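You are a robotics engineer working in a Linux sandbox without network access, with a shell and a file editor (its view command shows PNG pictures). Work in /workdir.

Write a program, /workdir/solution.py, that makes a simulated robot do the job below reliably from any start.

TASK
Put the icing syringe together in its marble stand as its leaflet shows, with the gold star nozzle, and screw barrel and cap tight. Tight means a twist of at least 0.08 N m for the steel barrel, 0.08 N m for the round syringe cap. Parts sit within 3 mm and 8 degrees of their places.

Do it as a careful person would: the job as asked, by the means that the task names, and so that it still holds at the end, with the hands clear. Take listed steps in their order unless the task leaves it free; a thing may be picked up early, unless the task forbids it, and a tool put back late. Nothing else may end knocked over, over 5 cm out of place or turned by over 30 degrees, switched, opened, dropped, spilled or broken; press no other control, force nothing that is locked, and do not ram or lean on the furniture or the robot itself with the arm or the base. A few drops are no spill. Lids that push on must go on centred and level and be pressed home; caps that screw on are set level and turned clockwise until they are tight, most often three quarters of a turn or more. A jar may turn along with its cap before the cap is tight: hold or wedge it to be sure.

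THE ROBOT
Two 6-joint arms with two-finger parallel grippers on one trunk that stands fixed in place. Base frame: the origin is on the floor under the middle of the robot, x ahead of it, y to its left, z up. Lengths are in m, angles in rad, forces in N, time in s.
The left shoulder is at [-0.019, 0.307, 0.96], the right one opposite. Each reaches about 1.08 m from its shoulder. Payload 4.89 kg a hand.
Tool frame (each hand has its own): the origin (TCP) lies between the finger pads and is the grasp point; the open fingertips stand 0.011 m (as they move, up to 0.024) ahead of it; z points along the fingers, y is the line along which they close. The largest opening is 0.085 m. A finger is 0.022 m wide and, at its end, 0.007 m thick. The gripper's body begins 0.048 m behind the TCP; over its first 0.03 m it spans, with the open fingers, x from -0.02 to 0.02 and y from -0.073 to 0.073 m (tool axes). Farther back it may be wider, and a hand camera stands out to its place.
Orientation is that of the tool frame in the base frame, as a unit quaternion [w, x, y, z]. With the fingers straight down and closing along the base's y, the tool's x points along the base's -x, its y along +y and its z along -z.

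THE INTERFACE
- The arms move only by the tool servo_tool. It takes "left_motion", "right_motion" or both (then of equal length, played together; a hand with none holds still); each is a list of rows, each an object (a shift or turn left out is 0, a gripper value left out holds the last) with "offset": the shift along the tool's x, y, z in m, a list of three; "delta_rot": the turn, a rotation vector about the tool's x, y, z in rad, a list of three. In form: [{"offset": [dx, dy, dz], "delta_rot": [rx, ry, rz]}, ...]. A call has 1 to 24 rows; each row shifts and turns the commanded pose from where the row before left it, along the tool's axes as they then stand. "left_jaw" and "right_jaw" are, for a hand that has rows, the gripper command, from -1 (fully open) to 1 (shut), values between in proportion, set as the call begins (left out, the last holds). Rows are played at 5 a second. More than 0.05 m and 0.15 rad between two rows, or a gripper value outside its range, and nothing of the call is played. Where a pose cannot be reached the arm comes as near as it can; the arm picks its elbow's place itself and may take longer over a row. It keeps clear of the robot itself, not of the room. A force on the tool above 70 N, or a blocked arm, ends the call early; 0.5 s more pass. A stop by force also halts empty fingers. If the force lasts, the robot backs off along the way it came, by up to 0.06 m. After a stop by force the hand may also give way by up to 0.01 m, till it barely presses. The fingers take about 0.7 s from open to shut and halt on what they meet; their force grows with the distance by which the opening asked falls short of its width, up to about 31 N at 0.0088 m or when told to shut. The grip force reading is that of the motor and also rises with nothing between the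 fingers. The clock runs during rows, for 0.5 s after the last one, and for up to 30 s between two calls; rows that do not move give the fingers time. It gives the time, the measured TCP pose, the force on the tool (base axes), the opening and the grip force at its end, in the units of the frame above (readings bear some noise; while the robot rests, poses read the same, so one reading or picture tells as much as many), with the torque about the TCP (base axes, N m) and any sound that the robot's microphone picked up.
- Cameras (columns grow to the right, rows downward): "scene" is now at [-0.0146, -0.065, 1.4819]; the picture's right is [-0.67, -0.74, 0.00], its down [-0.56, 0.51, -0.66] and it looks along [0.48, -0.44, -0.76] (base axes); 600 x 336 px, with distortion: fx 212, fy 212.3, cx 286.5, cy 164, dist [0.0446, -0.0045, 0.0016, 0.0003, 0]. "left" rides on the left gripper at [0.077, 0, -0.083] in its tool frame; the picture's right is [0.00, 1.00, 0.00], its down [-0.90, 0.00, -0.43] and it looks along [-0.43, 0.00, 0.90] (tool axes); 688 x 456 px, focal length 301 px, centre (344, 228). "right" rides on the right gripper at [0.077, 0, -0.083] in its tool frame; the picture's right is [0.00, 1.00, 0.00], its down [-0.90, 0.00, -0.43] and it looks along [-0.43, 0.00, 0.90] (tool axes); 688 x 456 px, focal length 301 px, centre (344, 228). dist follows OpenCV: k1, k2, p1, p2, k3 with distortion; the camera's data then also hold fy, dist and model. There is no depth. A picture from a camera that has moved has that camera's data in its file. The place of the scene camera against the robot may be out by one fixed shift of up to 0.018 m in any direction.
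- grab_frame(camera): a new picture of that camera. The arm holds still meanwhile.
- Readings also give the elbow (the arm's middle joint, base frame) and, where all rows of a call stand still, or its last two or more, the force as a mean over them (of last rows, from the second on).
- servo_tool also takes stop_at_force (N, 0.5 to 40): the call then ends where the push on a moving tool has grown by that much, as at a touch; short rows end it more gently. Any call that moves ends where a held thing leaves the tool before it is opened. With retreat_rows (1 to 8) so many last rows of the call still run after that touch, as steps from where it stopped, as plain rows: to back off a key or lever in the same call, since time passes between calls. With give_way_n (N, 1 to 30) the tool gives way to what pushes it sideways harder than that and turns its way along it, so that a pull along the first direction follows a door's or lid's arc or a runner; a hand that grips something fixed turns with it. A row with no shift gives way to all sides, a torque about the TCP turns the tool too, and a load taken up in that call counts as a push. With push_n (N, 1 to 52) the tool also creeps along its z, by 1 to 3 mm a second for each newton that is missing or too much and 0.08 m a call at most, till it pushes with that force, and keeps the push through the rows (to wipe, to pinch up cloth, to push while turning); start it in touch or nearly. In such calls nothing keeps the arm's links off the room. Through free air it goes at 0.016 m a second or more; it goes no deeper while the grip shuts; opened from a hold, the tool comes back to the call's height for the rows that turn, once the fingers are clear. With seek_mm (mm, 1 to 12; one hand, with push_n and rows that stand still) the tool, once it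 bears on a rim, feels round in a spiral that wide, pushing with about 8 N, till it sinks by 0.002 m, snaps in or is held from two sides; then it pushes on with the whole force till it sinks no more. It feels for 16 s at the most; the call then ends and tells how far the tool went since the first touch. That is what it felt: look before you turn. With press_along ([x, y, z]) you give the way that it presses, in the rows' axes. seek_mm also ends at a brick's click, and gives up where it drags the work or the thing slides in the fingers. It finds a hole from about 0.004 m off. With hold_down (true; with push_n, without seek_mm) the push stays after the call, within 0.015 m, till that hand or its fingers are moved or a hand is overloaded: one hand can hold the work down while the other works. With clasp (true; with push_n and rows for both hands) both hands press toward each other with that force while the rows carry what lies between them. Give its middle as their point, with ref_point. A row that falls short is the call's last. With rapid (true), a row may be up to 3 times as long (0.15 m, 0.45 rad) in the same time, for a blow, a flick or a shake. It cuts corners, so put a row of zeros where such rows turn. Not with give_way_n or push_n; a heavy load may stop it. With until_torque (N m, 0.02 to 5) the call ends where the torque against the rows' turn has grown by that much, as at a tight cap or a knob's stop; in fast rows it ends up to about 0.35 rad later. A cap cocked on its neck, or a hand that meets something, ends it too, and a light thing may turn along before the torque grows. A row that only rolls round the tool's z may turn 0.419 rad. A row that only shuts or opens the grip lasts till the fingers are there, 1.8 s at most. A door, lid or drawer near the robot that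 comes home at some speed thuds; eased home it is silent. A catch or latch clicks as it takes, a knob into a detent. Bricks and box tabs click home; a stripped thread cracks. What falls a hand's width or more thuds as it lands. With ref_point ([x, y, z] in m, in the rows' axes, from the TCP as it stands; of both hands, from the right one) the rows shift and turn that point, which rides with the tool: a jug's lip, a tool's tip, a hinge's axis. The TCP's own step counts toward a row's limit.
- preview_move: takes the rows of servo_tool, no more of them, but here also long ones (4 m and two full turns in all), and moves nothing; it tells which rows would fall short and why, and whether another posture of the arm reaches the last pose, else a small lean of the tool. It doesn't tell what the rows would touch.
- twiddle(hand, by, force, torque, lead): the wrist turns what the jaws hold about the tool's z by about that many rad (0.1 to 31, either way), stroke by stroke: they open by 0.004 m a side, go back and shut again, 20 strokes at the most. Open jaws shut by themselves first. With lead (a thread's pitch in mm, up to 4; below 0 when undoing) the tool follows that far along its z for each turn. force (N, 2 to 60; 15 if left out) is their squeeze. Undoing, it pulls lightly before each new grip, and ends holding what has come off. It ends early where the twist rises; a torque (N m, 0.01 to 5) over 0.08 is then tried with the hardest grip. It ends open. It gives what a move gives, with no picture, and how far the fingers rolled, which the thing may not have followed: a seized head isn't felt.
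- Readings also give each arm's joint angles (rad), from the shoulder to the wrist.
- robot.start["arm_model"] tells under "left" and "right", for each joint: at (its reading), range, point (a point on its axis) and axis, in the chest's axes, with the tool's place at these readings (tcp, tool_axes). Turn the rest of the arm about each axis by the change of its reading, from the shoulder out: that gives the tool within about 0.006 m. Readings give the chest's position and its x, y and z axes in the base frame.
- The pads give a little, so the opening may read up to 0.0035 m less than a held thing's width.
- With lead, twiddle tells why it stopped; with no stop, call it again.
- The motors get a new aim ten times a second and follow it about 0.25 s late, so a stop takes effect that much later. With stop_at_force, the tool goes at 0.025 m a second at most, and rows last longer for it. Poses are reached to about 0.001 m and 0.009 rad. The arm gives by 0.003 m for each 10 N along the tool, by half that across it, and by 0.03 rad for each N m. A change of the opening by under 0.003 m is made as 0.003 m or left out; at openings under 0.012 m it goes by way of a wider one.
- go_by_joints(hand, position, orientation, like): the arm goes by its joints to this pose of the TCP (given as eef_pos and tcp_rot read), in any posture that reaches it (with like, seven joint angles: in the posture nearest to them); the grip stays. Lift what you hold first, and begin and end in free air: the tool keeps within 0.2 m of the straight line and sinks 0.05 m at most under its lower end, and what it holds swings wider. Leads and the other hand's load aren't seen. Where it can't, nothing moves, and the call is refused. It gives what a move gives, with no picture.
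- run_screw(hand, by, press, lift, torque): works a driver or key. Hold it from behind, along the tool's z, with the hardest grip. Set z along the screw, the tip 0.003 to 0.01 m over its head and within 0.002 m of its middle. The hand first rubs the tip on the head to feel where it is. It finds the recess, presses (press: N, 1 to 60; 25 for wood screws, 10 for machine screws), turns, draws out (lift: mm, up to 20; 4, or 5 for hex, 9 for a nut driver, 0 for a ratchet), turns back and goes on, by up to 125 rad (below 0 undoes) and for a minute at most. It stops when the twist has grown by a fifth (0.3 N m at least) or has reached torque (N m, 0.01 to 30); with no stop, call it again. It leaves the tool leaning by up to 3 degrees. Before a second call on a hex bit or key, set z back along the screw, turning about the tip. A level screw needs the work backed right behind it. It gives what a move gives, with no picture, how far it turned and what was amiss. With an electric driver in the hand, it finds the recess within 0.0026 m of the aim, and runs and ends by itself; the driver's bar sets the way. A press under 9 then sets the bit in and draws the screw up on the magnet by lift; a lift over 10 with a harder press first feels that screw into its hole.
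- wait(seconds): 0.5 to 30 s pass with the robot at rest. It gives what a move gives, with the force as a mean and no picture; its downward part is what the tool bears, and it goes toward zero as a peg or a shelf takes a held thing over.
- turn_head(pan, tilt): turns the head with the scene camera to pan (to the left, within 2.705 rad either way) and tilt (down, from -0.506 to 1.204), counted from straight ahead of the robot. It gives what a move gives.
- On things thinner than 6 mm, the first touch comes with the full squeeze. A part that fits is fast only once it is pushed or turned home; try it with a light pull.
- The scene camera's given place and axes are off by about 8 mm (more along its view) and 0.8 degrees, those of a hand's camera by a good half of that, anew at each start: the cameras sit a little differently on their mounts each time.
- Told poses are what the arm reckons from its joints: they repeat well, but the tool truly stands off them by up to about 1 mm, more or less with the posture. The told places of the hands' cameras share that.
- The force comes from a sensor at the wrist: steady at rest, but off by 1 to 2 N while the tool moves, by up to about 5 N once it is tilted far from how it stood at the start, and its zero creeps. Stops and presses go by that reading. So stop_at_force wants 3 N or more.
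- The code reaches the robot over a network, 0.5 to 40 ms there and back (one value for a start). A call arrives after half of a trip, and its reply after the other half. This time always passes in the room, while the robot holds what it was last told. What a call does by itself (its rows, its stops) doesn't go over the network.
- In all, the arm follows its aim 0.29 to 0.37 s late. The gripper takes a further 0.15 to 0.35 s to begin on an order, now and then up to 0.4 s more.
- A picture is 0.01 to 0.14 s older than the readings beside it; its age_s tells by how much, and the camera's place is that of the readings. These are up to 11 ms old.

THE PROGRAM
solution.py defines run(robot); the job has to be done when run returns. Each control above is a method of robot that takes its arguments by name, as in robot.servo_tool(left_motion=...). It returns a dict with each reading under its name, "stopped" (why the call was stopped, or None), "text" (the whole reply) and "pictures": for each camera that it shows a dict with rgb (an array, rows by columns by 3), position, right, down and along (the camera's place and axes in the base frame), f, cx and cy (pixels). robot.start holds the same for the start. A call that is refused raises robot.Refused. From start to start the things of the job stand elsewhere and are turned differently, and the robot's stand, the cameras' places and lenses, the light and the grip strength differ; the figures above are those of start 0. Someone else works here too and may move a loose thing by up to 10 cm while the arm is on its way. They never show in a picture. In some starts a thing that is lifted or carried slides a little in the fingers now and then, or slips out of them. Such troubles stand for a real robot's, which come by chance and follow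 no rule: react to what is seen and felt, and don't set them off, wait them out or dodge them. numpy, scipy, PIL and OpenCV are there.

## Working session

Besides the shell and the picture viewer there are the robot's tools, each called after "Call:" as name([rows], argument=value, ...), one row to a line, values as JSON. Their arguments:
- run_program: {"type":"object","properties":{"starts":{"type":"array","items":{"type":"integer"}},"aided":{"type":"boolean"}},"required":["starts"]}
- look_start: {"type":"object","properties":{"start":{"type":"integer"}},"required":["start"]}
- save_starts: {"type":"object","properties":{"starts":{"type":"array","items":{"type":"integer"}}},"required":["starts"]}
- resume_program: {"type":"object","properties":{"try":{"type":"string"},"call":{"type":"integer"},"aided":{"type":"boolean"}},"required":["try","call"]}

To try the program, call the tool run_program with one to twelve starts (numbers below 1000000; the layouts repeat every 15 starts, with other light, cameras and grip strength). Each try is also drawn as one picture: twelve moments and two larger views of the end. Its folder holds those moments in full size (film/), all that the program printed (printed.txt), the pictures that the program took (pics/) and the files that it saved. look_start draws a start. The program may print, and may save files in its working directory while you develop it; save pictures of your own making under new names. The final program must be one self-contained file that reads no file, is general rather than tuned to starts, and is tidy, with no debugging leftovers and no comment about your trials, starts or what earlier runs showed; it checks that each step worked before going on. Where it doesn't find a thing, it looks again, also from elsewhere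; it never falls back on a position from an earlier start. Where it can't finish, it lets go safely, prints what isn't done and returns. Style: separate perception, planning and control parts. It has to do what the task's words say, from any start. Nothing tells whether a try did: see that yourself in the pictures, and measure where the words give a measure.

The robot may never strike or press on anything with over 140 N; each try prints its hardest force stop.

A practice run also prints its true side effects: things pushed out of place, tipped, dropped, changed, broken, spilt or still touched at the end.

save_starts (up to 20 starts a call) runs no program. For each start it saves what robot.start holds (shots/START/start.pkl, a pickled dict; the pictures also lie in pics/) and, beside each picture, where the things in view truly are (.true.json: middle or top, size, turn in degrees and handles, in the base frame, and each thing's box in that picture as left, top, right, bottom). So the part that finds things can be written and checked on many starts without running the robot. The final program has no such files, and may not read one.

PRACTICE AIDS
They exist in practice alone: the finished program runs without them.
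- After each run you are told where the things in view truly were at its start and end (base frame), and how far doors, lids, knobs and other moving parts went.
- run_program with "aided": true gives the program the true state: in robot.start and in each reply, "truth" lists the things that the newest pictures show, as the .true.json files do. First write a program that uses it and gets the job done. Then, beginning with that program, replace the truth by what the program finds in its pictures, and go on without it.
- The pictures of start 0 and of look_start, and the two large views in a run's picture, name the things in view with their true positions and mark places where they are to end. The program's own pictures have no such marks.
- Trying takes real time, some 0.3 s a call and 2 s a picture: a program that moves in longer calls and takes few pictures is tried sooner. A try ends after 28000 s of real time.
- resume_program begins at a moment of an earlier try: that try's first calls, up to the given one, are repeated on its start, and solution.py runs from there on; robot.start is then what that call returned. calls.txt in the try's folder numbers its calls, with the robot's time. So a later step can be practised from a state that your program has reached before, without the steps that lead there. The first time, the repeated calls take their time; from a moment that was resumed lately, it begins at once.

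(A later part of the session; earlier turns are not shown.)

```bash
cd /workdir && cat src/10_geometry.py src/15_shapes.py src/20_camera.py
```

```text
"""Assembles the icing syringe in its marble stand, in the order of the leaflet:
collar, star nozzle, barrel (screwed tight), plunger, cap (screwed tight).

The file has five parts: geometry, perception, planning, control and the job itself.
Units are m, rad, N and s; frames are 4x4 matrices in the robot's base frame.
"""
import itertools
from dataclasses import dataclass, field
from functools import cached_property, lru_cache

import cv2
import numpy as np
from scipy import ndimage
from scipy.optimize import least_squares
from scipy.spatial.transform import Rotation

# ======================================================================================
# GEOMETRY: frames, the arms, the gripper and the parts
# ======================================================================================

TABLE_Z = 0.74
UP = np.array([0.0, 0.0, 1.0])
FINGERS_DOWN = np.diag([-1.0, 1.0, -1.0])
FULL_GAP = 0.085


def unit(v):
    v = np.asarray(v, float)
    return v / np.maximum(np.linalg.norm(v, axis=-1, keepdims=True), 1e-12)


def wrap(angle, period=2 * np.pi):
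    return (angle + period / 2) % period - period / 2


def heading(angle):
    return np.stack([np.cos(angle), np.sin(angle), np.zeros_like(angle)], -1)


def frame(position=(0, 0, 0), rotation=np.eye(3)):
    """Builds one frame, or a stack of them."""
    position, rotation = np.asarray(position, float), np.asarray(rotation, float)
    out = np.zeros(np.broadcast_shapes(position.shape[:-1], rotation.shape[:-2]) + (4, 4))
    out[..., :3, :3], out[..., :3, 3], out[..., 3, 3] = rotation, position, 1.0
    return out


def invert(frames):
    back = np.swapaxes(frames[..., :3, :3], -1, -2)
    return frame(-np.einsum("...ij,...j->...i", back, frames[..., :3, 3]), back)


def carry(frames, points):
    """Points given in each of the frames, as seen from outside."""
    return points @ np.swapaxes(frames[..., :3, :3], -1, -2) + frames[..., None, :3, 3]


def turn(vector):
    vector = np.asarray(vector, float)
    return Rotation.from_rotvec(vector.reshape(-1, 3)).as_matrix().reshape(vector.shape + (3,))


def yawed(angle):
    return turn(np.multiply.outer(angle, UP))


def shifted(frames, shift):
    out = frames.copy()
    out[..., :3, 3] += shift
    return out


def difference(a, b):
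    """Distance and angle between two frames."""
    return (np.linalg.norm(a[:3, 3] - b[:3, 3]),
            Rotation.from_matrix(a[:3, :3].T @ b[:3, :3]).magnitude())


def tool_rotation(yaw, roll=0.0, pitch=0.0):
    """Fingers down with the camera looking toward yaw; pitch leans the fingers that way."""
    angles = np.stack(np.broadcast_arrays(yaw, roll, np.negative(pitch)), -1)
    matrices = Rotation.from_euler("ZXY", angles.reshape(-1, 3)).as_matrix()
    return matrices.reshape(angles.shape + (3,)) @ FINGERS_DOWN


def tool_angles(rotation):
    return Rotation.from_matrix(rotation @ FINGERS_DOWN).as_euler("ZXY") * [1, 1, -1]


class Kinematics:
    """Closed-form inverse kinematics of one arm, elbow up, from the robot's own model."""

    def __init__(self, start, side):
        model = start["arm_model"][side]
        point, axis = np.array(model["point"]), np.array(model["axis"])
        self.base = point[0] + start["chest position"]
        self.sign = axis[0][2]
        across = axis[1]
        in_plane = lambda v: np.linalg.norm(v - across * (v @ across))
        self.upper = in_plane(point[3] - point[1])
        self.fore = in_plane(point[4] - point[3])
        self.offset = (point[5] - point[0]) @ across
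        self.wrist = abs((point[6] - point[5]) @ axis[5])
        self.hand = abs((np.array(model["tcp"]) - point[5]) @ axis[6])
        self.limits = np.array(model["range"])[[0, 1, 3, 4, 5, 6]]
        self.limits += [[0.1, -0.1], [0.1, -0.1], [0.3, -0.17], [0.1, -0.1], [0, 0], [0.1, -0.1]]
        self.limits[4] = 0.35, np.pi - 0.35

    def solve(self, tools):
        """Joint angles, whether they are allowed, and the links' end points."""
        along, back = tools[..., :3, 2], -tools[..., :3, 0]
        wrist = tools[..., :3, 3] - self.hand * along
        reach = wrist - self.base
        radius = np.maximum(np.hypot(reach[..., 0], reach[..., 1]), abs(self.offset) + 1e-3)
        swing = np.arctan2(reach[..., 1], reach[..., 0]) - np.arcsin(self.offset / radius)
        out, across = heading(swing), heading(swing + np.pi / 2)
        link = unit(np.cross(along, across))
        dot = lambda a, b: np.sum(a * b, -1)
        far, high = dot(reach - self.wrist * link, out), (reach - self.wrist * link)[..., 2]
        cosine = (far ** 2 + high ** 2 - self.upper ** 2 - self.fore ** 2) / (2 * self.upper * self.fore)
        elbow = np.arccos(np.clip(cosine, -1, 1))
        lift = np.arctan2(far, high) - np.arctan2(self.fore * np.sin(elbow),
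                                                  self.upper + self.fore * np.cos(elbow))
        joints = np.stack([
            self.sign * swing, lift, elbow,
            lift + elbow + np.arctan2(link[..., 2], dot(link, out)),
            np.arccos(np.clip(self.sign * dot(along, across), -1, 1)),
            self.sign * np.arctan2(dot(np.cross(link, back), along), dot(link, back))], -1)
        allowed = np.all((joints >= self.limits[:, 0]) & (joints <= self.limits[:, 1]), -1)
        elbow_at = self.base + self.upper * (np.sin(lift)[..., None] * out + np.cos(lift)[..., None] * UP)
        knee = wrist - self.wrist * link
        return joints, allowed, np.stack([elbow_at, knee - self.offset * across, knee, wrist], -2)

    def coordinates(self, tool):
        """Position, yaw, roll and pitch, with the yaw counted as the last joint winds."""
        joints = self.solve(tool)[0]
        yaw, roll, pitch = tool_angles(tool[:3, :3])
        wound = self.sign * (joints[0] - joints[5])
        return np.array([*tool[:3, 3], wound + wrap(yaw - wound), roll, pitch])

    def path(self, tools, step=0.012, angle_step=0.07):
        """Closely spaced frames through the given ones."""
        knots = [self.coordinates(tool) for tool in tools]
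        rows = [knots[0][None]]
        for a, b in zip(knots, knots[1:]):
            count = int(np.ceil(max(np.linalg.norm(b[:3] - a[:3]) / step,
                                    np.abs(b[3:] - a[3:]).sum() / angle_step, 1)))
            rows.append(np.linspace(a, b, count + 1)[1:])
        rows = np.concatenate(rows)
        return frame(rows[:, :3], tool_rotation(*rows[:, 3:].T))


def tip_reach(gap):
    """How far the fingertips stand ahead of the TCP at this opening."""
    return np.interp(gap, [0, 0.017, 0.029, 0.042, 0.053, 0.0685, 0.085],
                     [0.024, 0.0244, 0.0238, 0.0223, 0.0203, 0.0168, 0.011])



def gripper_boxes(gap):
    """The hand as boxes in the tool frame, each given by its lowest and highest corner."""
    tip, half = tip_reach(gap), gap / 2
    finger = np.array([[[-0.011, half, tip - 0.038], [0.011, half + 0.007, tip]],
                       [[-0.011, half, tip - 0.038], [0.011, half + 0.014, tip - 0.007]],
                       [[-0.014, half, -0.05], [0.014, half + 0.022, tip - 0.030]],
                       [[-0.02, min(half, 0.02), -0.09], [0.02, half + 0.033, tip - 0.050]]])
    body = [[[-0.02, -0.04, -0.105], [0.02, 0.04, -0.048]],
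            [[-0.04, -0.04, -0.14], [0.04, 0.04, -0.085]],
            [[-0.058, -0.02, -0.125], [-0.03, 0.02, -0.085]],
            [[0.04, -0.018, -0.12], [0.102, 0.018, -0.083]]]
    return np.concatenate([finger, np.sort(finger * [1, -1, 1], axis=1), body])


def box_faces(boxes):
    """The six sides of each box, as quadrilaterals that face outward."""
    picks = np.array(list(itertools.product((0, 1), repeat=3)))
    corners = boxes[:, picks, [0, 1, 2]]
    sides = [[0, 1, 3, 2], [4, 6, 7, 5], [0, 4, 5, 1], [2, 3, 7, 6], [0, 2, 6, 4], [1, 5, 7, 3]]
    return corners[:, sides].reshape(-1, 4, 3)


def face_normals(faces):
    return unit(np.cross(faces[:, 2] - faces[:, 0], faces[:, 3] - faces[:, 1]))


TABLE, PINK, GOLD, GREY = range(4)
SPOKES = np.radians(np.arange(0, 360, 10))
ROUND = np.ones(len(SPOKES))
HEXAGON = 1 / np.cos(SPOKES % (np.pi / 3) - np.pi / 6)
SLAB = 1 / np.maximum(np.abs(np.cos(SPOKES)) / 1.2, np.abs(np.sin(SPOKES)))


@dataclass(eq=False)
class Part:
    """A part as a mesh round its z axis, with its foot at the origin as it sits in the syringe.

    profile: a closed loop of (half width, height, outline, material of the next band), in mm.
    rests: (tilt, height of the origin) for each way in which it can lie on a flat top.
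    grips: (height on the axis, how far the fingertips reach past it), the best one first.
    width: what the fingers span when they hold it.
    seat: height of its foot over the table once it has been set in place.
    fall: how far it may be left to slide into its seat.
    thread: how far it sinks from there as it is screwed tight.
    """
    name: str
    profile: list
    rests: list
    grips: list = field(default_factory=list)
    width: float = 0.0
    seat: float = 0.0
    fall: float = 0.0
    thread: float = 0.0
    spin_period: float = 0.0

    def __post_init__(self):
        rings, materials = [], []
        for (r, z, outline, material), (r2, z2, outline2, _) in zip(
                self.profile, self.profile[1:] + self.profile[:1]):
            for share in np.arange(0, 1, 1 / max(np.ceil(abs(z2 - z) / 12), 1)):
                radii = (1 - share) * r * outline + share * r2 * outline2
                rings.append(radii[:, None] * heading(SPOKES) + (z + share * (z2 - z)) * UP)
                materials.append(material)
        mesh = np.array(rings) / 1000
        beside, above = np.roll(mesh, -1, 1), np.roll(mesh, -1, 0)
        self.faces = np.stack([mesh, beside, np.roll(beside, -1, 0), above], 2).reshape(-1, 4, 3)
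        self.materials = np.repeat(materials, len(SPOKES))
        self.normals, self.centres = face_normals(self.faces), self.faces.mean(1)
        self.areas = np.linalg.norm(np.cross(self.faces[:, 2] - self.faces[:, 0],
                                             self.faces[:, 3] - self.faces[:, 1]), axis=1) / 2
        self.edges = np.concatenate([self.faces[:, [0, 1]], self.faces[:, [0, 3]]])
        index = np.arange(len(self.faces)).reshape(-1, len(SPOKES))
        self.sides = np.stack([np.tile(index.ravel(), 2),
                               np.append(np.roll(index, 1, 0), np.roll(index, 1, 1))], 1)
        self.creases = np.prod(self.normals[self.sides], 1).sum(1) < 0.8
        self.length = mesh[..., 2].max()
        self.radius = np.hypot(mesh[..., 0], mesh[..., 1]).max()

    def resting(self, rest, middle, yaw=0.0, support=TABLE_Z):
        """Its frame when it rests in the given way with its middle over the given point."""
        tilt, height = self.rests[rest]
        rotation = yawed(yaw) @ turn([tilt, 0, 0])
        position = np.asarray(middle) - rotation[..., 2] * self.length / 2
        position[..., 2] = support + height
        return frame(position, rotation)

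    def middle(self, pose):
        return pose[..., :3, 3] + pose[..., :3, 2] * self.length / 2


STAND = Part("stand",
             [(16, 0, ROUND, GREY), (50, 0, SLAB, GREY), (50, 50, SLAB, GREY),
              (29.25, 50, HEXAGON, GREY), (26.75, 47.5, HEXAGON, GREY),
              (26.75, 36, HEXAGON, GREY), (16, 36, ROUND, GREY)],
             rests=[(0, 0)], spin_period=np.pi)
COLLAR = Part("collar",
              [(12.5, 0, ROUND, PINK), (26, 0, HEXAGON, PINK), (26, 28, HEXAGON, PINK),
               (23.3, 28, ROUND, PINK), (22.5, 26, ROUND, PINK), (22.5, 4, ROUND, PINK),
               (12.5, 4, ROUND, PINK)],
              rests=[(0, 0), (np.pi / 2, 0.026), (np.pi, 0.028)],
              grips=[(0.02, 0.006), (0.014, 0.008), (0.008, 0.006)], width=0.052,
              seat=0.036, fall=0.007, spin_period=np.pi / 3)
NOZZLE = Part("star nozzle",
              [(0.5, 0, ROUND, GOLD), (5, 0, ROUND, GOLD), (10.7, 24, ROUND, GOLD),
               (14.3, 27.5, ROUND, GOLD), (14.8, 39, ROUND, GOLD), (13, 39, ROUND, GOLD)],
              rests=[(0, 0), (np.radians(71), 0.005), (np.pi, 0.039)],
              grips=[(0.033, 0.007), (0.033, 0.004)], width=0.0295, seat=0.012, fall=0.036)
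BARREL = Part("barrel",
              [(19.4, 0, ROUND, GREY), (20.9, 0, ROUND, GREY), (22, 11.5, ROUND, GREY),
               (22, 93.5, ROUND, GREY), (20.9, 105, ROUND, GREY), (19.4, 105, ROUND, GREY)],
              rests=[(0, 0), (np.pi / 2, 0.022)],
              grips=[(0.055, 0.013), (0.068, 0.013), (0.088, 0.018)], width=0.044,
              seat=0.045, thread=0.0047)
PLUNGER = Part("plunger",
               [(0.5, 0, ROUND, GREY), (18.3, 0, ROUND, GREY), (18.7, 10, ROUND, GREY),
                (4.5, 10, ROUND, GREY), (4.5, 118, ROUND, PINK), (7.8, 118, ROUND, PINK),
                (7.8, 134, ROUND, PINK), (5.2, 138, ROUND, PINK), (0.5, 138, ROUND, PINK)],
               rests=[(0, 0), (np.radians(95), 0.0184)],
               grips=[(0.128, 0.014), (0.127, 0.005)], width=0.0155, seat=0.051)
CAP = Part("cap",
           [(22.7, 0, ROUND, PINK), (27, 0, ROUND, PINK), (27, 16, ROUND, PINK),
            (25.3, 19, ROUND, PINK), (9, 19, ROUND, PINK), (9.2, 15, ROUND, PINK),
            (22.7, 15, ROUND, PINK)],
           rests=[(0, 0), (np.pi / 2, 0.027), (np.pi, 0.019)],
           grips=[(0.01, 0.007), (0.012, 0.004)], width=0.053, seat=0.136, thread=0.0045)
ASSEMBLY = [COLLAR, NOZZLE, BARREL, PLUNGER, CAP]


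# ======================================================================================
# PERCEPTION: pictures, the hand camera's true mount, the parts and the clutter
# ======================================================================================

MOUNT_SPREAD = np.array([0.004, 0.004, 0.008, 0.008, 0.008, 0.008])


def ramp(value, zero, one):
    return np.clip((value - zero) / (one - zero), 0, 1)


def sample(image, pixels):
    """The image's values at pixels given as a table of any two dimensions."""
    return cv2.remap(image, np.float32(pixels), None, cv2.INTER_LINEAR, borderMode=cv2.BORDER_REPLICATE)


@dataclass
class Camera:
    """What is learnt about a hand camera: its mount's error and how the table looks to it."""
    error: np.ndarray = field(default_factory=lambda: np.zeros(6))
    table_colour: np.ndarray = None


def nudge(change):
    return frame(change[:3], turn(change[3:]))


class View:
    """One picture of a hand camera, with the hand's state when it was taken."""

    def __init__(self, picture, camera, tool, gap):
        self.picture, self.rgb, self.camera, self.tool, self.gap = picture, picture["rgb"], camera, tool, gap
        axes = np.column_stack([unit(picture[name]) for name in ("right", "down", "along")])
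        self.told = frame(picture["position"], axes)
        self.focal = picture["f"]
        self.centre = np.array([picture["cx"], picture["cy"]]) - 0.5
        self.lens = np.array([[self.focal, 0, self.centre[0]], [0, self.focal, self.centre[1]], [0, 0, 1]])
        self.shades = np.log(cv2.GaussianBlur(np.float32(self.rgb), (0, 0), 0.7) + 8)
        self.chroma = self.shades[..., [0, 2]] - self.shades[..., [1]]

    @property
    def pose(self):
        return self.told @ nudge(self.camera.error)

    @cached_property
    def materials(self):
        """How much each pixel looks like table, pink, gold and grey, judged against the table."""
        red, blue = np.moveaxis(self.chroma - self.camera.table_colour, -1, 0)
        red = red + 0.1 * ramp(np.exp(self.shades[..., 0]), 240, 258)  # what overexposure cuts off
        magenta, cool = red + 0.6 * blue, blue - 0.6 * red
        plain = ramp(cool, -0.28, -0.16)
        return np.float32(np.stack([
            ramp(np.abs(magenta), 0.085, 0.045) * plain * ramp(cool, 0.3, 0.2),
            ramp(magenta, 0.24, 0.42) * ramp(blue, -0.02, 0.1) * ramp(red, 1.2, 0.95),
            ramp(blue + 0.3 * np.minimum(red, 0.4), -0.15, -0.36),
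            ramp(magenta, 0.04, 0.09) * ramp(magenta, 0.36, 0.26) * plain], -1))

    @cached_property
    def clear(self):
        """One where the hand is out of the way, and zero on the picture's border."""
        mask = np.float32(~self.hand_mask(2))
        mask[:2] = mask[-2:] = mask[:, :2] = mask[:, -2:] = 0
        return mask

    def pixels(self, local):
        return self.centre + self.focal * local[..., :2] / np.maximum(local[..., 2:], 1e-3)

    def project(self, points):
        pose = self.pose
        return self.pixels((points - pose[:3, 3]) @ pose[:3, :3])

    def rays(self, pixels):
        return np.concatenate([(pixels - self.centre) / self.focal, np.ones_like(pixels[..., :1])], -1)

    def flatten(self, image, grid, height):
        """The image as cast on the level plane at this height, on the cells of the grid."""
        pose = self.pose
        plane = np.column_stack([[0, grid.step, 0], [grid.step, 0, 0], [*grid.corner, height] - pose[:3, 3]])
        warp = self.lens @ pose[:3, :3].T @ plane
        cells = np.arange(grid.size)
        ahead = warp[2, 0] * cells + warp[2, 1] * cells[:, None] + warp[2, 2] > 0.02
        flat = cv2.warpPerspective(image, warp, (grid.size,) * 2, flags=cv2.INTER_LINEAR | cv2.WARP_INVERSE_MAP)
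        flat[~ahead] = 0
        return flat

    def cover(self, faces, margin=0):
        """Mask of the pixels that the faces hide."""
        mask = np.zeros(self.rgb.shape[:2], np.uint8)
        for corners in np.clip(self.project(np.reshape(faces, (-1, 4, 3))), -4000, 4000):
            cv2.fillConvexPoly(mask, np.round(corners).astype(np.int32), 1)
        return cv2.dilate(mask, np.ones((2 * margin + 1,) * 2, np.uint8)) > 0

    def hand_mask(self, margin):
        boxes = gripper_boxes(self.gap)[:-3]
        boxes[..., 2] = np.maximum(boxes[..., 2], -0.085)
        return self.cover(carry(self.tool, box_faces(boxes)), margin)


def reading_offset(views):
    """The steady level shift between the tool's readings and the places told for its camera."""
    tools = np.array([view.tool for view in views])
    gaps = np.array([view.told[:3, 3] for view in views]) - tools[:, :3, 3]
    terms = np.concatenate([tools[:, :3, :3], np.tile(np.eye(3, 2), (len(views), 1, 1))], 2)
    return np.append(np.linalg.lstsq(terms.reshape(-1, 5), gaps.ravel(), rcond=None)[0][3:], 0)


def match_features(views):
    """Pairs of rays, each with the numbers of its two views, that show the same spot."""
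    rays, descriptors = [], []
    for view in views:
        keys, found = cv2.SIFT_create(1500, contrastThreshold=0.015).detectAndCompute(
            cv2.cvtColor(view.rgb, cv2.COLOR_RGB2GRAY), np.uint8(~view.hand_mask(10)))
        rays.append(view.rays(np.array([key.pt for key in keys]) - 0.25))
        descriptors.append(np.sqrt(found / found.sum(1, keepdims=True)))
    numbers, pairs = [], []
    for i, j in itertools.combinations(range(len(views)), 2):
        if difference(views[i].told, views[j].told)[0] < 0.04:
            continue
        distance = 1 - descriptors[i] @ descriptors[j].T
        nearest, two = distance.argmin(1), np.partition(distance, 1, 1)
        good = (two[:, 0] < 0.64 * two[:, 1]) & (distance.argmin(0)[nearest] == np.arange(len(nearest)))
        numbers += [(i, j)] * good.sum()
        pairs.append(np.stack([rays[i][good], rays[j][nearest[good]]], 1))
    return np.array(numbers), np.concatenate(pairs)


class Features:
    """Spots that were recognised in two views each."""

    def __init__(self, views):
        self.views = views
        self.numbers, self.pairs = match_features(views)

    def lines(self, error):
        poses = (np.array([view.told for view in self.views]) @ nudge(error))[self.numbers]
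        return poses[..., :3, 3], np.einsum("nkij,nkj->nki", poses[..., :3, :3], self.pairs)

    def misses(self, error):
        """By how many pixels the two rays to each spot pass each other."""
        origins, rays = self.lines(error)
        normals = np.cross(unit(origins[:, 1] - origins[:, 0])[:, None], rays)
        return self.views[0].focal * np.sum(normals[:, 0] * rays[:, 1], 1) / np.linalg.norm(normals, axis=(1, 2))

    def mount_error(self):
        """The error of the camera's mount with which the rays meet best."""
        best = np.zeros(6)
        for gate in (12, 3, 1.5):
            near = np.abs(self.misses(best)) < gate
            best = least_squares(lambda error: np.append(self.misses(error)[near], error / MOUNT_SPREAD),
                                 best, loss="cauchy", f_scale=gate / 4, x_scale=MOUNT_SPREAD).x
        return best

    def points(self):
        error = self.views[0].camera.error
        origins, rays = self.lines(error)
        rays = unit(rays)
        normal = np.cross(rays[:, 0], rays[:, 1])
        sine = np.maximum(np.linalg.norm(normal, axis=1), 1e-6)
        depth = np.sum(np.cross(origins[:, 1] - origins[:, 0], rays[:, 1]) * normal, 1) / sine ** 2
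        sound = (np.abs(self.misses(error)) < 1.5) & (sine > 0.15) & (depth > 0.05)
        return (origins[:, 0] + depth[:, None] * rays[:, 0])[sound]


@dataclass
class Grid:
    """Square cells over the work area."""
    corner: np.ndarray
    step: float
    size: int

    @classmethod
    def around(cls, centre, width, step):
        return cls(np.asarray(centre[:2]) - width / 2, step, round(width / step))

    @cached_property
    def points(self):
        return self.corner + self.step * np.moveaxis(np.indices((self.size,) * 2), 0, -1)

    def cells(self, points):
        return np.clip(np.round((points[..., :2] - self.corner) / self.step).astype(int), 0, self.size - 1)

    def at(self, values, points):
        cells = self.cells(points)
        return values[cells[..., 0], cells[..., 1]]


def learn_table_colour(views, centre):
    """The commonest pale colour round this point of the table is the table's own."""
    grid = Grid.around(centre, 0.5, 0.01)
    colours = np.concatenate([view.flatten(view.chroma, grid, TABLE_Z)[
        view.flatten(view.clear, grid, TABLE_Z) > 0.99] for view in views])
    colours = colours[np.all(np.abs(colours - [0, -0.15]) < [0.25, 0.3], 1)]
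    colours = colours[::len(colours) // 2000 + 1]
    counts = np.sum(np.linalg.norm(colours[:, None] - colours, axis=-1) < 0.04, 1)
    common = colours[counts > 0.5 * counts.max()]
    colour = common[np.argmin(common @ [1, 0.6])]
    for _ in range(5):
        colour = np.median(colours[np.linalg.norm(colours - colour, axis=1) < 0.06], 0)
    views[0].camera.table_colour = colour
```

```bash
cd /workdir && cat src/25_fit.py src/28_scene.py
```

```text
RESTING = np.array([0.02, 0.02, 1e-5, 1e-4, 1e-4, 0.5])
LOOSE = np.array([0.01, 0.01, 0.01, 0.2, 0.2, 0.2])
IN_HAND = np.array([0.005, 0.0002, 0.005, 0.002, 0.01, 0.002])


@dataclass(eq=False)
class Sighting:
    """A part at a pose. spread tells how far a fit may shift and turn it along the given axes."""
    part: Part
    pose: np.ndarray
    spread: np.ndarray = field(default_factory=lambda: RESTING)
    axes: np.ndarray = field(default_factory=lambda: np.eye(3))
    score: float = 0.0

    @property
    def middle(self):
        return self.part.middle(self.pose)

    @property
    def tilt(self):
        return np.arccos(np.clip(self.pose[2, 2], -1, 1))

    def faces_toward(self, view):
        """The faces that are turned to the camera, in the camera's frame, and which they are."""
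        local = invert(view.pose) @ self.pose
        front = np.sum((invert(local)[:3, 3] - self.part.centres) * self.part.normals, 1) > 0
        return carry(local, self.part.faces[front]), front


def first_hits(rays, faces):
    """For each ray, the multiple of it at which it first meets one of the faces."""
    if not len(faces):
        return np.full(len(rays), np.inf)
    walls = np.cross(faces, np.roll(faces, -1, 1))
    inside = (np.float32(rays) @ np.float32(walls.transpose(1, 2, 0)) <= 0).all(0)
    ray, face = np.nonzero(inside)
    normals = face_normals(faces)
    hits = np.full(len(rays), np.inf)
    np.minimum.at(hits, ray, np.sum(normals * faces[:, 0], 1)[face] / np.sum(rays[ray] * normals[face], 1))
    return hits


def unhidden(points, view, sighting, others):
    """Which of the sighting's points, given in the camera's frame, the picture can show."""
    seen = (points[:, 2] > 0.03) & (sample(view.clear, view.pixels(points)[None])[0] > 0.99)
    eye = view.pose[:3, 3]
    sight = unit(sighting.middle - eye)
    for other in [sighting] + [other for other in others if other.part is not sighting.part]:
        room = other.part.radius + other.part.length / 2 + sighting.part.radius + sighting.part.length / 2
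        if np.linalg.norm(np.cross(other.middle - eye, sight)) < room:
            seen[seen] = first_hits(points[seen], other.faces_toward(view)[0]) > 0.994
    return seen


def find_edges(sighting, view, reach, others):
    """Looks up to reach pixels to both sides of the part's edges for their match in the picture.

    Returns points on the edges in the camera's frame, the edges' normals in the picture, how far
    along those the matches lie, how clear they are and which edges belong to the outline.
    """
    part = sighting.part
    faces, front = sighting.faces_toward(view)
    facing = front[part.sides]
    chosen = np.flatnonzero((facing[:, 0] != facing[:, 1]) | (part.creases & facing[:, 0]))
    ends = carry(invert(view.pose) @ sighting.pose, part.edges[chosen])
    seen = unhidden(ends.mean(1), view, sighting, others)
    if not seen.any():
        return None
    chosen, ends = chosen[seen], ends[seen]
    points, stretch = ends.mean(1), np.diff(view.pixels(ends), axis=1)[:, 0]
    pixels, along = view.pixels(points), unit(stretch)
    normals = along[:, ::-1] * [1, -1]
    ahead, behind = (np.isfinite(first_hits(view.rays(pixels + way * normals), faces)) for way in (0.7, -0.7))
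    normals[ahead & ~behind] *= -1
    outline = ahead != behind

    steps = np.arange(-reach - 2, reach + 2.1, 0.5)
    line = pixels[:, None] + steps[:, None] * normals[:, None]
    shades = sum(sample(view.shades, line + way * along[:, None]) for way in (-1.5, 0, 1.5)) / 3
    slope = shades[:, 5:-3] - shades[:, 3:-5]
    grey = slope.mean(-1, keepdims=True)
    strength = np.sqrt(grey[..., 0] ** 2 + 2 * np.sum((slope - grey) ** 2, -1))
    material = part.materials[part.sides[chosen, np.argmax(facing[chosen], 1)]]
    likeness = sample(view.materials, line)[np.arange(len(line)), :, material]
    border = np.where(outline[:, None], 0.1 + likeness[:, :-8] * (1 - likeness[:, 8:]), 1)
    peaks = np.zeros_like(strength, bool)
    peaks[:, 1:-1] = (strength[:, 1:-1] >= strength[:, :-2]) & (strength[:, 1:-1] > strength[:, 2:])
    merit = peaks * np.sqrt(strength) * border * np.exp(-0.5 * (steps[4:-4] / reach) ** 2)
    merit *= sample(view.clear, line[:, 4:-4]) > 0.99
    rows, best = np.arange(len(line)), np.clip(merit.argmax(1), 1, merit.shape[1] - 2)
    before, peak, after = (strength[rows, best + way] for way in (-1, 0, 1))
    offsets = steps[4:-4][best] + np.clip(0.25 * (after - before) / (2 * peak - before - after + 1e-9), -0.3, 0.3)
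    clarity = ramp(peak, 0.012, 0.05) * (merit[rows, best] > 0)
    lengths = np.minimum(np.linalg.norm(stretch, axis=1), 16)
    return points, normals, offsets, clarity, lengths, outline


def refine(sightings, views, reaches=(10, 5, 3, 2), others=(), mount=False):
    """Moves the parts, and with mount the camera too, till their edges lie on the pictures'."""
    spread = np.concatenate([sighting.spread for sighting in sightings]
                            + [MOUNT_SPREAD / 2 if mount else np.full(6, 1e-9)])
    moved = np.zeros(len(spread))
    for reach in reaches:
        slopes, misses, weights = [np.zeros((0, len(spread)))], [[]], [[]]
        for (number, sighting), view in itertools.product(enumerate(sightings), views):
            edges = find_edges(sighting, view, reach, [*others, *sightings])
            if edges is None:
                continue
            points, normals, offsets, clarity, lengths, outline = edges
            pull = np.column_stack([normals, -np.sum(normals * points[:, :2], 1) / points[:, 2]])
            pull *= view.focal / points[:, 2:]
            to_camera = invert(view.pose)
            axes, lever = to_camera[:3, :3] @ sighting.axes, points - carry(to_camera, sighting.middle[None])
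            slope = np.zeros((len(points), len(spread)))
            slope[:, 6 * number:6 * number + 6] = np.hstack([pull @ axes, np.cross(lever, pull) @ axes])
            slope[:, -6:] = -np.hstack([pull, np.cross(points, pull)])
            slopes.append(slope * spread)
            misses.append(offsets)
            weights.append(clarity * lengths / 8 * np.where(outline, 1, 0.7 if reach <= 3 else 0.1))
        slopes, misses, weights = map(np.concatenate, (slopes, misses, weights))
        change = np.zeros(len(spread))
        for tolerance in reach * np.array([1, 0.5, 0.3, 0.3]):
            weighted = slopes.T * weights / (1 + ((misses - slopes @ change) / tolerance) ** 2)
            change = np.linalg.solve(weighted @ slopes + np.eye(len(spread)), weighted @ misses - moved)
        moved += change
        *changes, mount_change = (change * spread).reshape(-1, 6)
        for sighting, step in zip(sightings, changes):
            pivot = frame(sighting.middle, sighting.axes)
            sighting.pose = pivot @ nudge(step) @ invert(pivot) @ sighting.pose
        views[0].camera.error = views[0].camera.error + mount_change


def agreement(sighting, views, others=()):
    """From 0 to 1: how well the pictures bear out the part's edges and colours. None if unseen."""
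    part, sums = sighting.part, np.zeros((6, 2))
    for view in views:
        edges = find_edges(sighting, view, 3, others)
        if edges is None:
            continue
        _, _, offsets, clarity, lengths, outline = edges
        matched = clarity * ramp(np.abs(offsets), 1.8, 0.8)
        sums[0] += [matched @ (lengths * outline), lengths @ outline]
        sums[1] += [matched @ lengths, lengths.sum()]
        faces, front = sighting.faces_toward(view)
        points = faces.mean(1)
        areas = -np.sum(face_normals(faces) * points, 1) * part.areas[front] / points[:, 2] ** 3
        areas *= unhidden(points, view, sighting, others)
        materials = part.materials[front]
        likeness = sample(view.materials, view.pixels(points)[None])[0, np.arange(len(points)), materials]
        np.add.at(sums, 2 + materials, np.column_stack([likeness * areas, areas]))
    if sums[1, 1] < 60:
        return None
    shares = sums[:, 0] / np.maximum(sums[:, 1], 1e-9)
    return shares[:2].mean() * np.sqrt(shares[2:][sums[2:, 1] > 0].min(initial=1))


class Volume:
    """The pictures' materials, fused on level layers over the table."""
    LAYER = 0.008

    def __init__(self, views, grid):
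        self.views, self.grid = views, grid
        masked = [view.materials * view.clear[..., None] for view in views]
        shares, counts = [], []
        for height in TABLE_Z + self.LAYER * np.arange(26):
            count = sum(view.flatten(view.clear, grid, height) for view in views)
            total = sum(view.flatten(image, grid, height) for view, image in zip(views, masked))
            shares.append(np.moveaxis(total, -1, 0) / (count + 0.2))
            counts.append(count)
        self.shares, self.counts = np.array(shares), np.array(counts)

    def candidates(self, part, rest, support, within, count=3):
        """The places where the part, resting in the given way, would best explain the colours."""
        random = np.random.default_rng(0)
        groups = [np.flatnonzero(part.materials == material) for material in np.unique(part.materials)]
        faces = np.concatenate([random.choice(group, 40, p=part.areas[group] / part.areas[group].sum())
                                for group in groups])
        period = 2 * np.pi if part.rests[rest][0] % np.pi else part.spin_period
        yaws = np.arange(0, period + 0.01, np.radians(10))
        margin, size = 20, self.grid.size
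        scores = np.zeros((len(yaws), size - 2 * margin, size - 2 * margin), np.float32)
        sharp = self.shares ** 3
        for score, yaw in zip(scores, yaws):
            pose = part.resting(rest, np.zeros(3), yaw, support - TABLE_Z)
            centres, normals = carry(pose, part.centres[faces]), part.normals[faces] @ pose[:3, :3].T
            outer = (np.sum(part.normals[faces, :2] * part.centres[faces, :2], 1) > -1e-4) & (np.abs(normals[:, 2]) < 0.8)
            for points, materials, weight in (
                    (centres - 0.002 * normals, part.materials[faces], 1 / len(faces)),
                    ((centres + 0.012 * unit(normals * [1, 1, 0]))[outer], part.materials[faces][outer], -1 / outer.sum())):
                cells = np.round(points / [self.grid.step, self.grid.step, self.LAYER]).astype(int)
                for (i, j, layer), material in zip(cells + [margin, margin, 0], materials):
                    score += weight * sharp[min(layer, len(sharp) - 1), material, i:i + len(score), j:j + len(score)]
        best, found = scores.max(0) * within[margin:-margin, margin:-margin], []
        peaks = np.argwhere((best == ndimage.maximum_filter(best, 7)) & (best > 0.5 * best.max()) & (best > 0.05))
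        for i, j in sorted(peaks, key=lambda cell: -best[tuple(cell)])[:count]:
            middle = np.append(self.grid.points[i + margin, j + margin], 0)
            for extra in (0, np.pi / 9, -np.pi / 9) if part is COLLAR else (0,):
                pose = part.resting(rest, middle, yaws[scores[:, i, j].argmax()] + extra, support)
                found.append(Sighting(part, pose, score=best[i, j]))
        return found


def table_area(volume):
    """The cells where bare table was seen, and those within the table's outline."""
    bare = ndimage.binary_opening(volume.shares[0, TABLE] * volume.counts[0] > 0.7, iterations=2)
    labels, count = ndimage.label(bare)
    sizes = np.bincount(labels.ravel())[1:]
    bare = np.isin(labels, 1 + np.flatnonzero(sizes > 0.1 * sizes.max(initial=0)))
    outline = np.zeros(bare.shape, np.uint8)
    if count:
        cv2.fillConvexPoly(outline, cv2.convexHull(cv2.findNonZero(np.uint8(bare))), 1)
    return bare, outline > 0


def work_centre(picture, tool, gap, spot):
    """The middle of the bare table round the pink parts, if that spot is table and they show."""
    view, grid = View(picture, Camera(), tool, gap), Grid.around([0.7, 0], 2.0, 0.005)
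    learn_table_colour([view], spot)
    flat = view.flatten(view.materials * view.clear[..., None], grid, TABLE_Z + 0.015)
    labels, count = ndimage.label(ndimage.binary_opening(ndimage.binary_fill_holes(flat[..., PINK] > 0.5), iterations=2))
    places = []
    for label in range(1, count + 1):
        blob = labels == label
        ring = ndimage.binary_dilation(blob, iterations=6) & ~ndimage.binary_dilation(blob, iterations=3)
        if 0.0012 < blob.sum() * grid.step ** 2 < 0.007 and flat[ring, TABLE].mean() > 0.45:
            places.append(grid.points[blob].mean(0))
    if not places:
        return None
    near = np.linalg.norm(grid.points - np.median(places, 0), axis=-1) < 0.3
    return grid.points[near & (flat[..., TABLE] > 0.5)].mean(0)


def detect(part, volume, others=(), support=TABLE_Z, spread=RESTING):
    """The sighting of the part that the pictures bear out best, or None."""
    within, found = table_area(volume)[1], []
    for rest in range(len(part.rests)):
        for sighting in volume.candidates(part, rest, support, within):
            sighting.spread, fill = spread, sighting.score
            refine([sighting], volume.views, others=others)
            taken = any(np.linalg.norm(other.middle - sighting.middle) < 0.02 for other in others)
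            if not taken and fill > 0.12:
                sighting.score = agreement(sighting, volume.views, others) or 0.0
                found.append(sighting)
    return max(found, key=lambda sighting: sighting.score, default=None)


def clutter_heights(volume, sightings, points):
    """How high other things than the parts may stand in each cell.

    A place is taken as filled unless some picture shows the table through it. Pictures can't
    bound large things in that way, so those are cut down to the triangulated points on them.
    """
    grid, votes = volume.grid, []
    for view in volume.views:
        faces = [carry(view.pose, sighting.faces_toward(view)[0]) for sighting in sightings]
        usable = view.clear * ~view.cover([face for group in faces for face in group], 3)
        votes.append(np.stack([view.materials[..., TABLE] * usable, usable], -1))
    heights, filled = np.zeros((grid.size,) * 2), True
    for height in np.arange(0.006, 0.3, 0.008):
        table, total = np.moveaxis(sum(view.flatten(vote, grid, TABLE_Z + height)
                                       for view, vote in zip(volume.views, votes)), -1, 0)
        filled = filled & (table < 0.7) & (total > (1.5 if height < 0.1 else -1))
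        heights[filled] = height + 0.004
    heights = ndimage.grey_closing(ndimage.grey_opening(heights, 3), 3)
    bound = 0.1 * ndimage.binary_erosion(table_area(volume)[1], iterations=3)
    points = points[(points[:, 2] > TABLE_Z + 0.05) & (points[:, 2] < TABLE_Z + 0.3)]
    neighbours = np.sum(np.linalg.norm(points[:, None] - points, axis=-1) < 0.03, 1)
    for point in points[neighbours > 3]:
        distance = np.linalg.norm(grid.points - point[:2], axis=-1)
        bound = np.maximum(bound, point[2] - TABLE_Z + 0.03 - 1.3 * distance)
    return TABLE_Z + np.minimum(heights, bound)


def mouth_chamfer(pose, end, view):
    """How deep a chamfer this end (0 or 1) of the barrel shows, and how telling the view is.

    Seen at a slant, a chamfer shortens the dark opening on its far side.
    """
    centre, outward = pose[:3, 3] + end * BARREL.length * pose[:3, 2], (2 * end - 1) * pose[:3, 2]
    sight = view.pose[:3, 3] - centre
    facing = unit(sight) @ outward
    near = unit(sight - outward * (sight @ outward))
    side = np.cross(outward, near)
    radii, sweep = np.arange(0.010, 0.026, 0.00025), np.linspace(-0.003, 0.003, 7)[:, None, None]
    extents = []
    for way, across in ((near, side), (-near, side), (side, near), (-side, near)):
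        pixels = view.project(centre + radii[:, None] * way + sweep * across)
        if not 0.25 < facing < 0.85 or sample(view.clear, pixels).min() < 0.99:
            return 0.0, 0.0
        rise = ndimage.gaussian_filter1d(sample(view.shades, pixels).mean((0, 2)), 2, order=1)
        extents.append(radii[rise.argmax()])
    slant = np.sqrt(1 - facing ** 2)
    return (sum(extents[2:]) - sum(extents[:2])) * facing / slant, slant / np.linalg.norm(sight)
```

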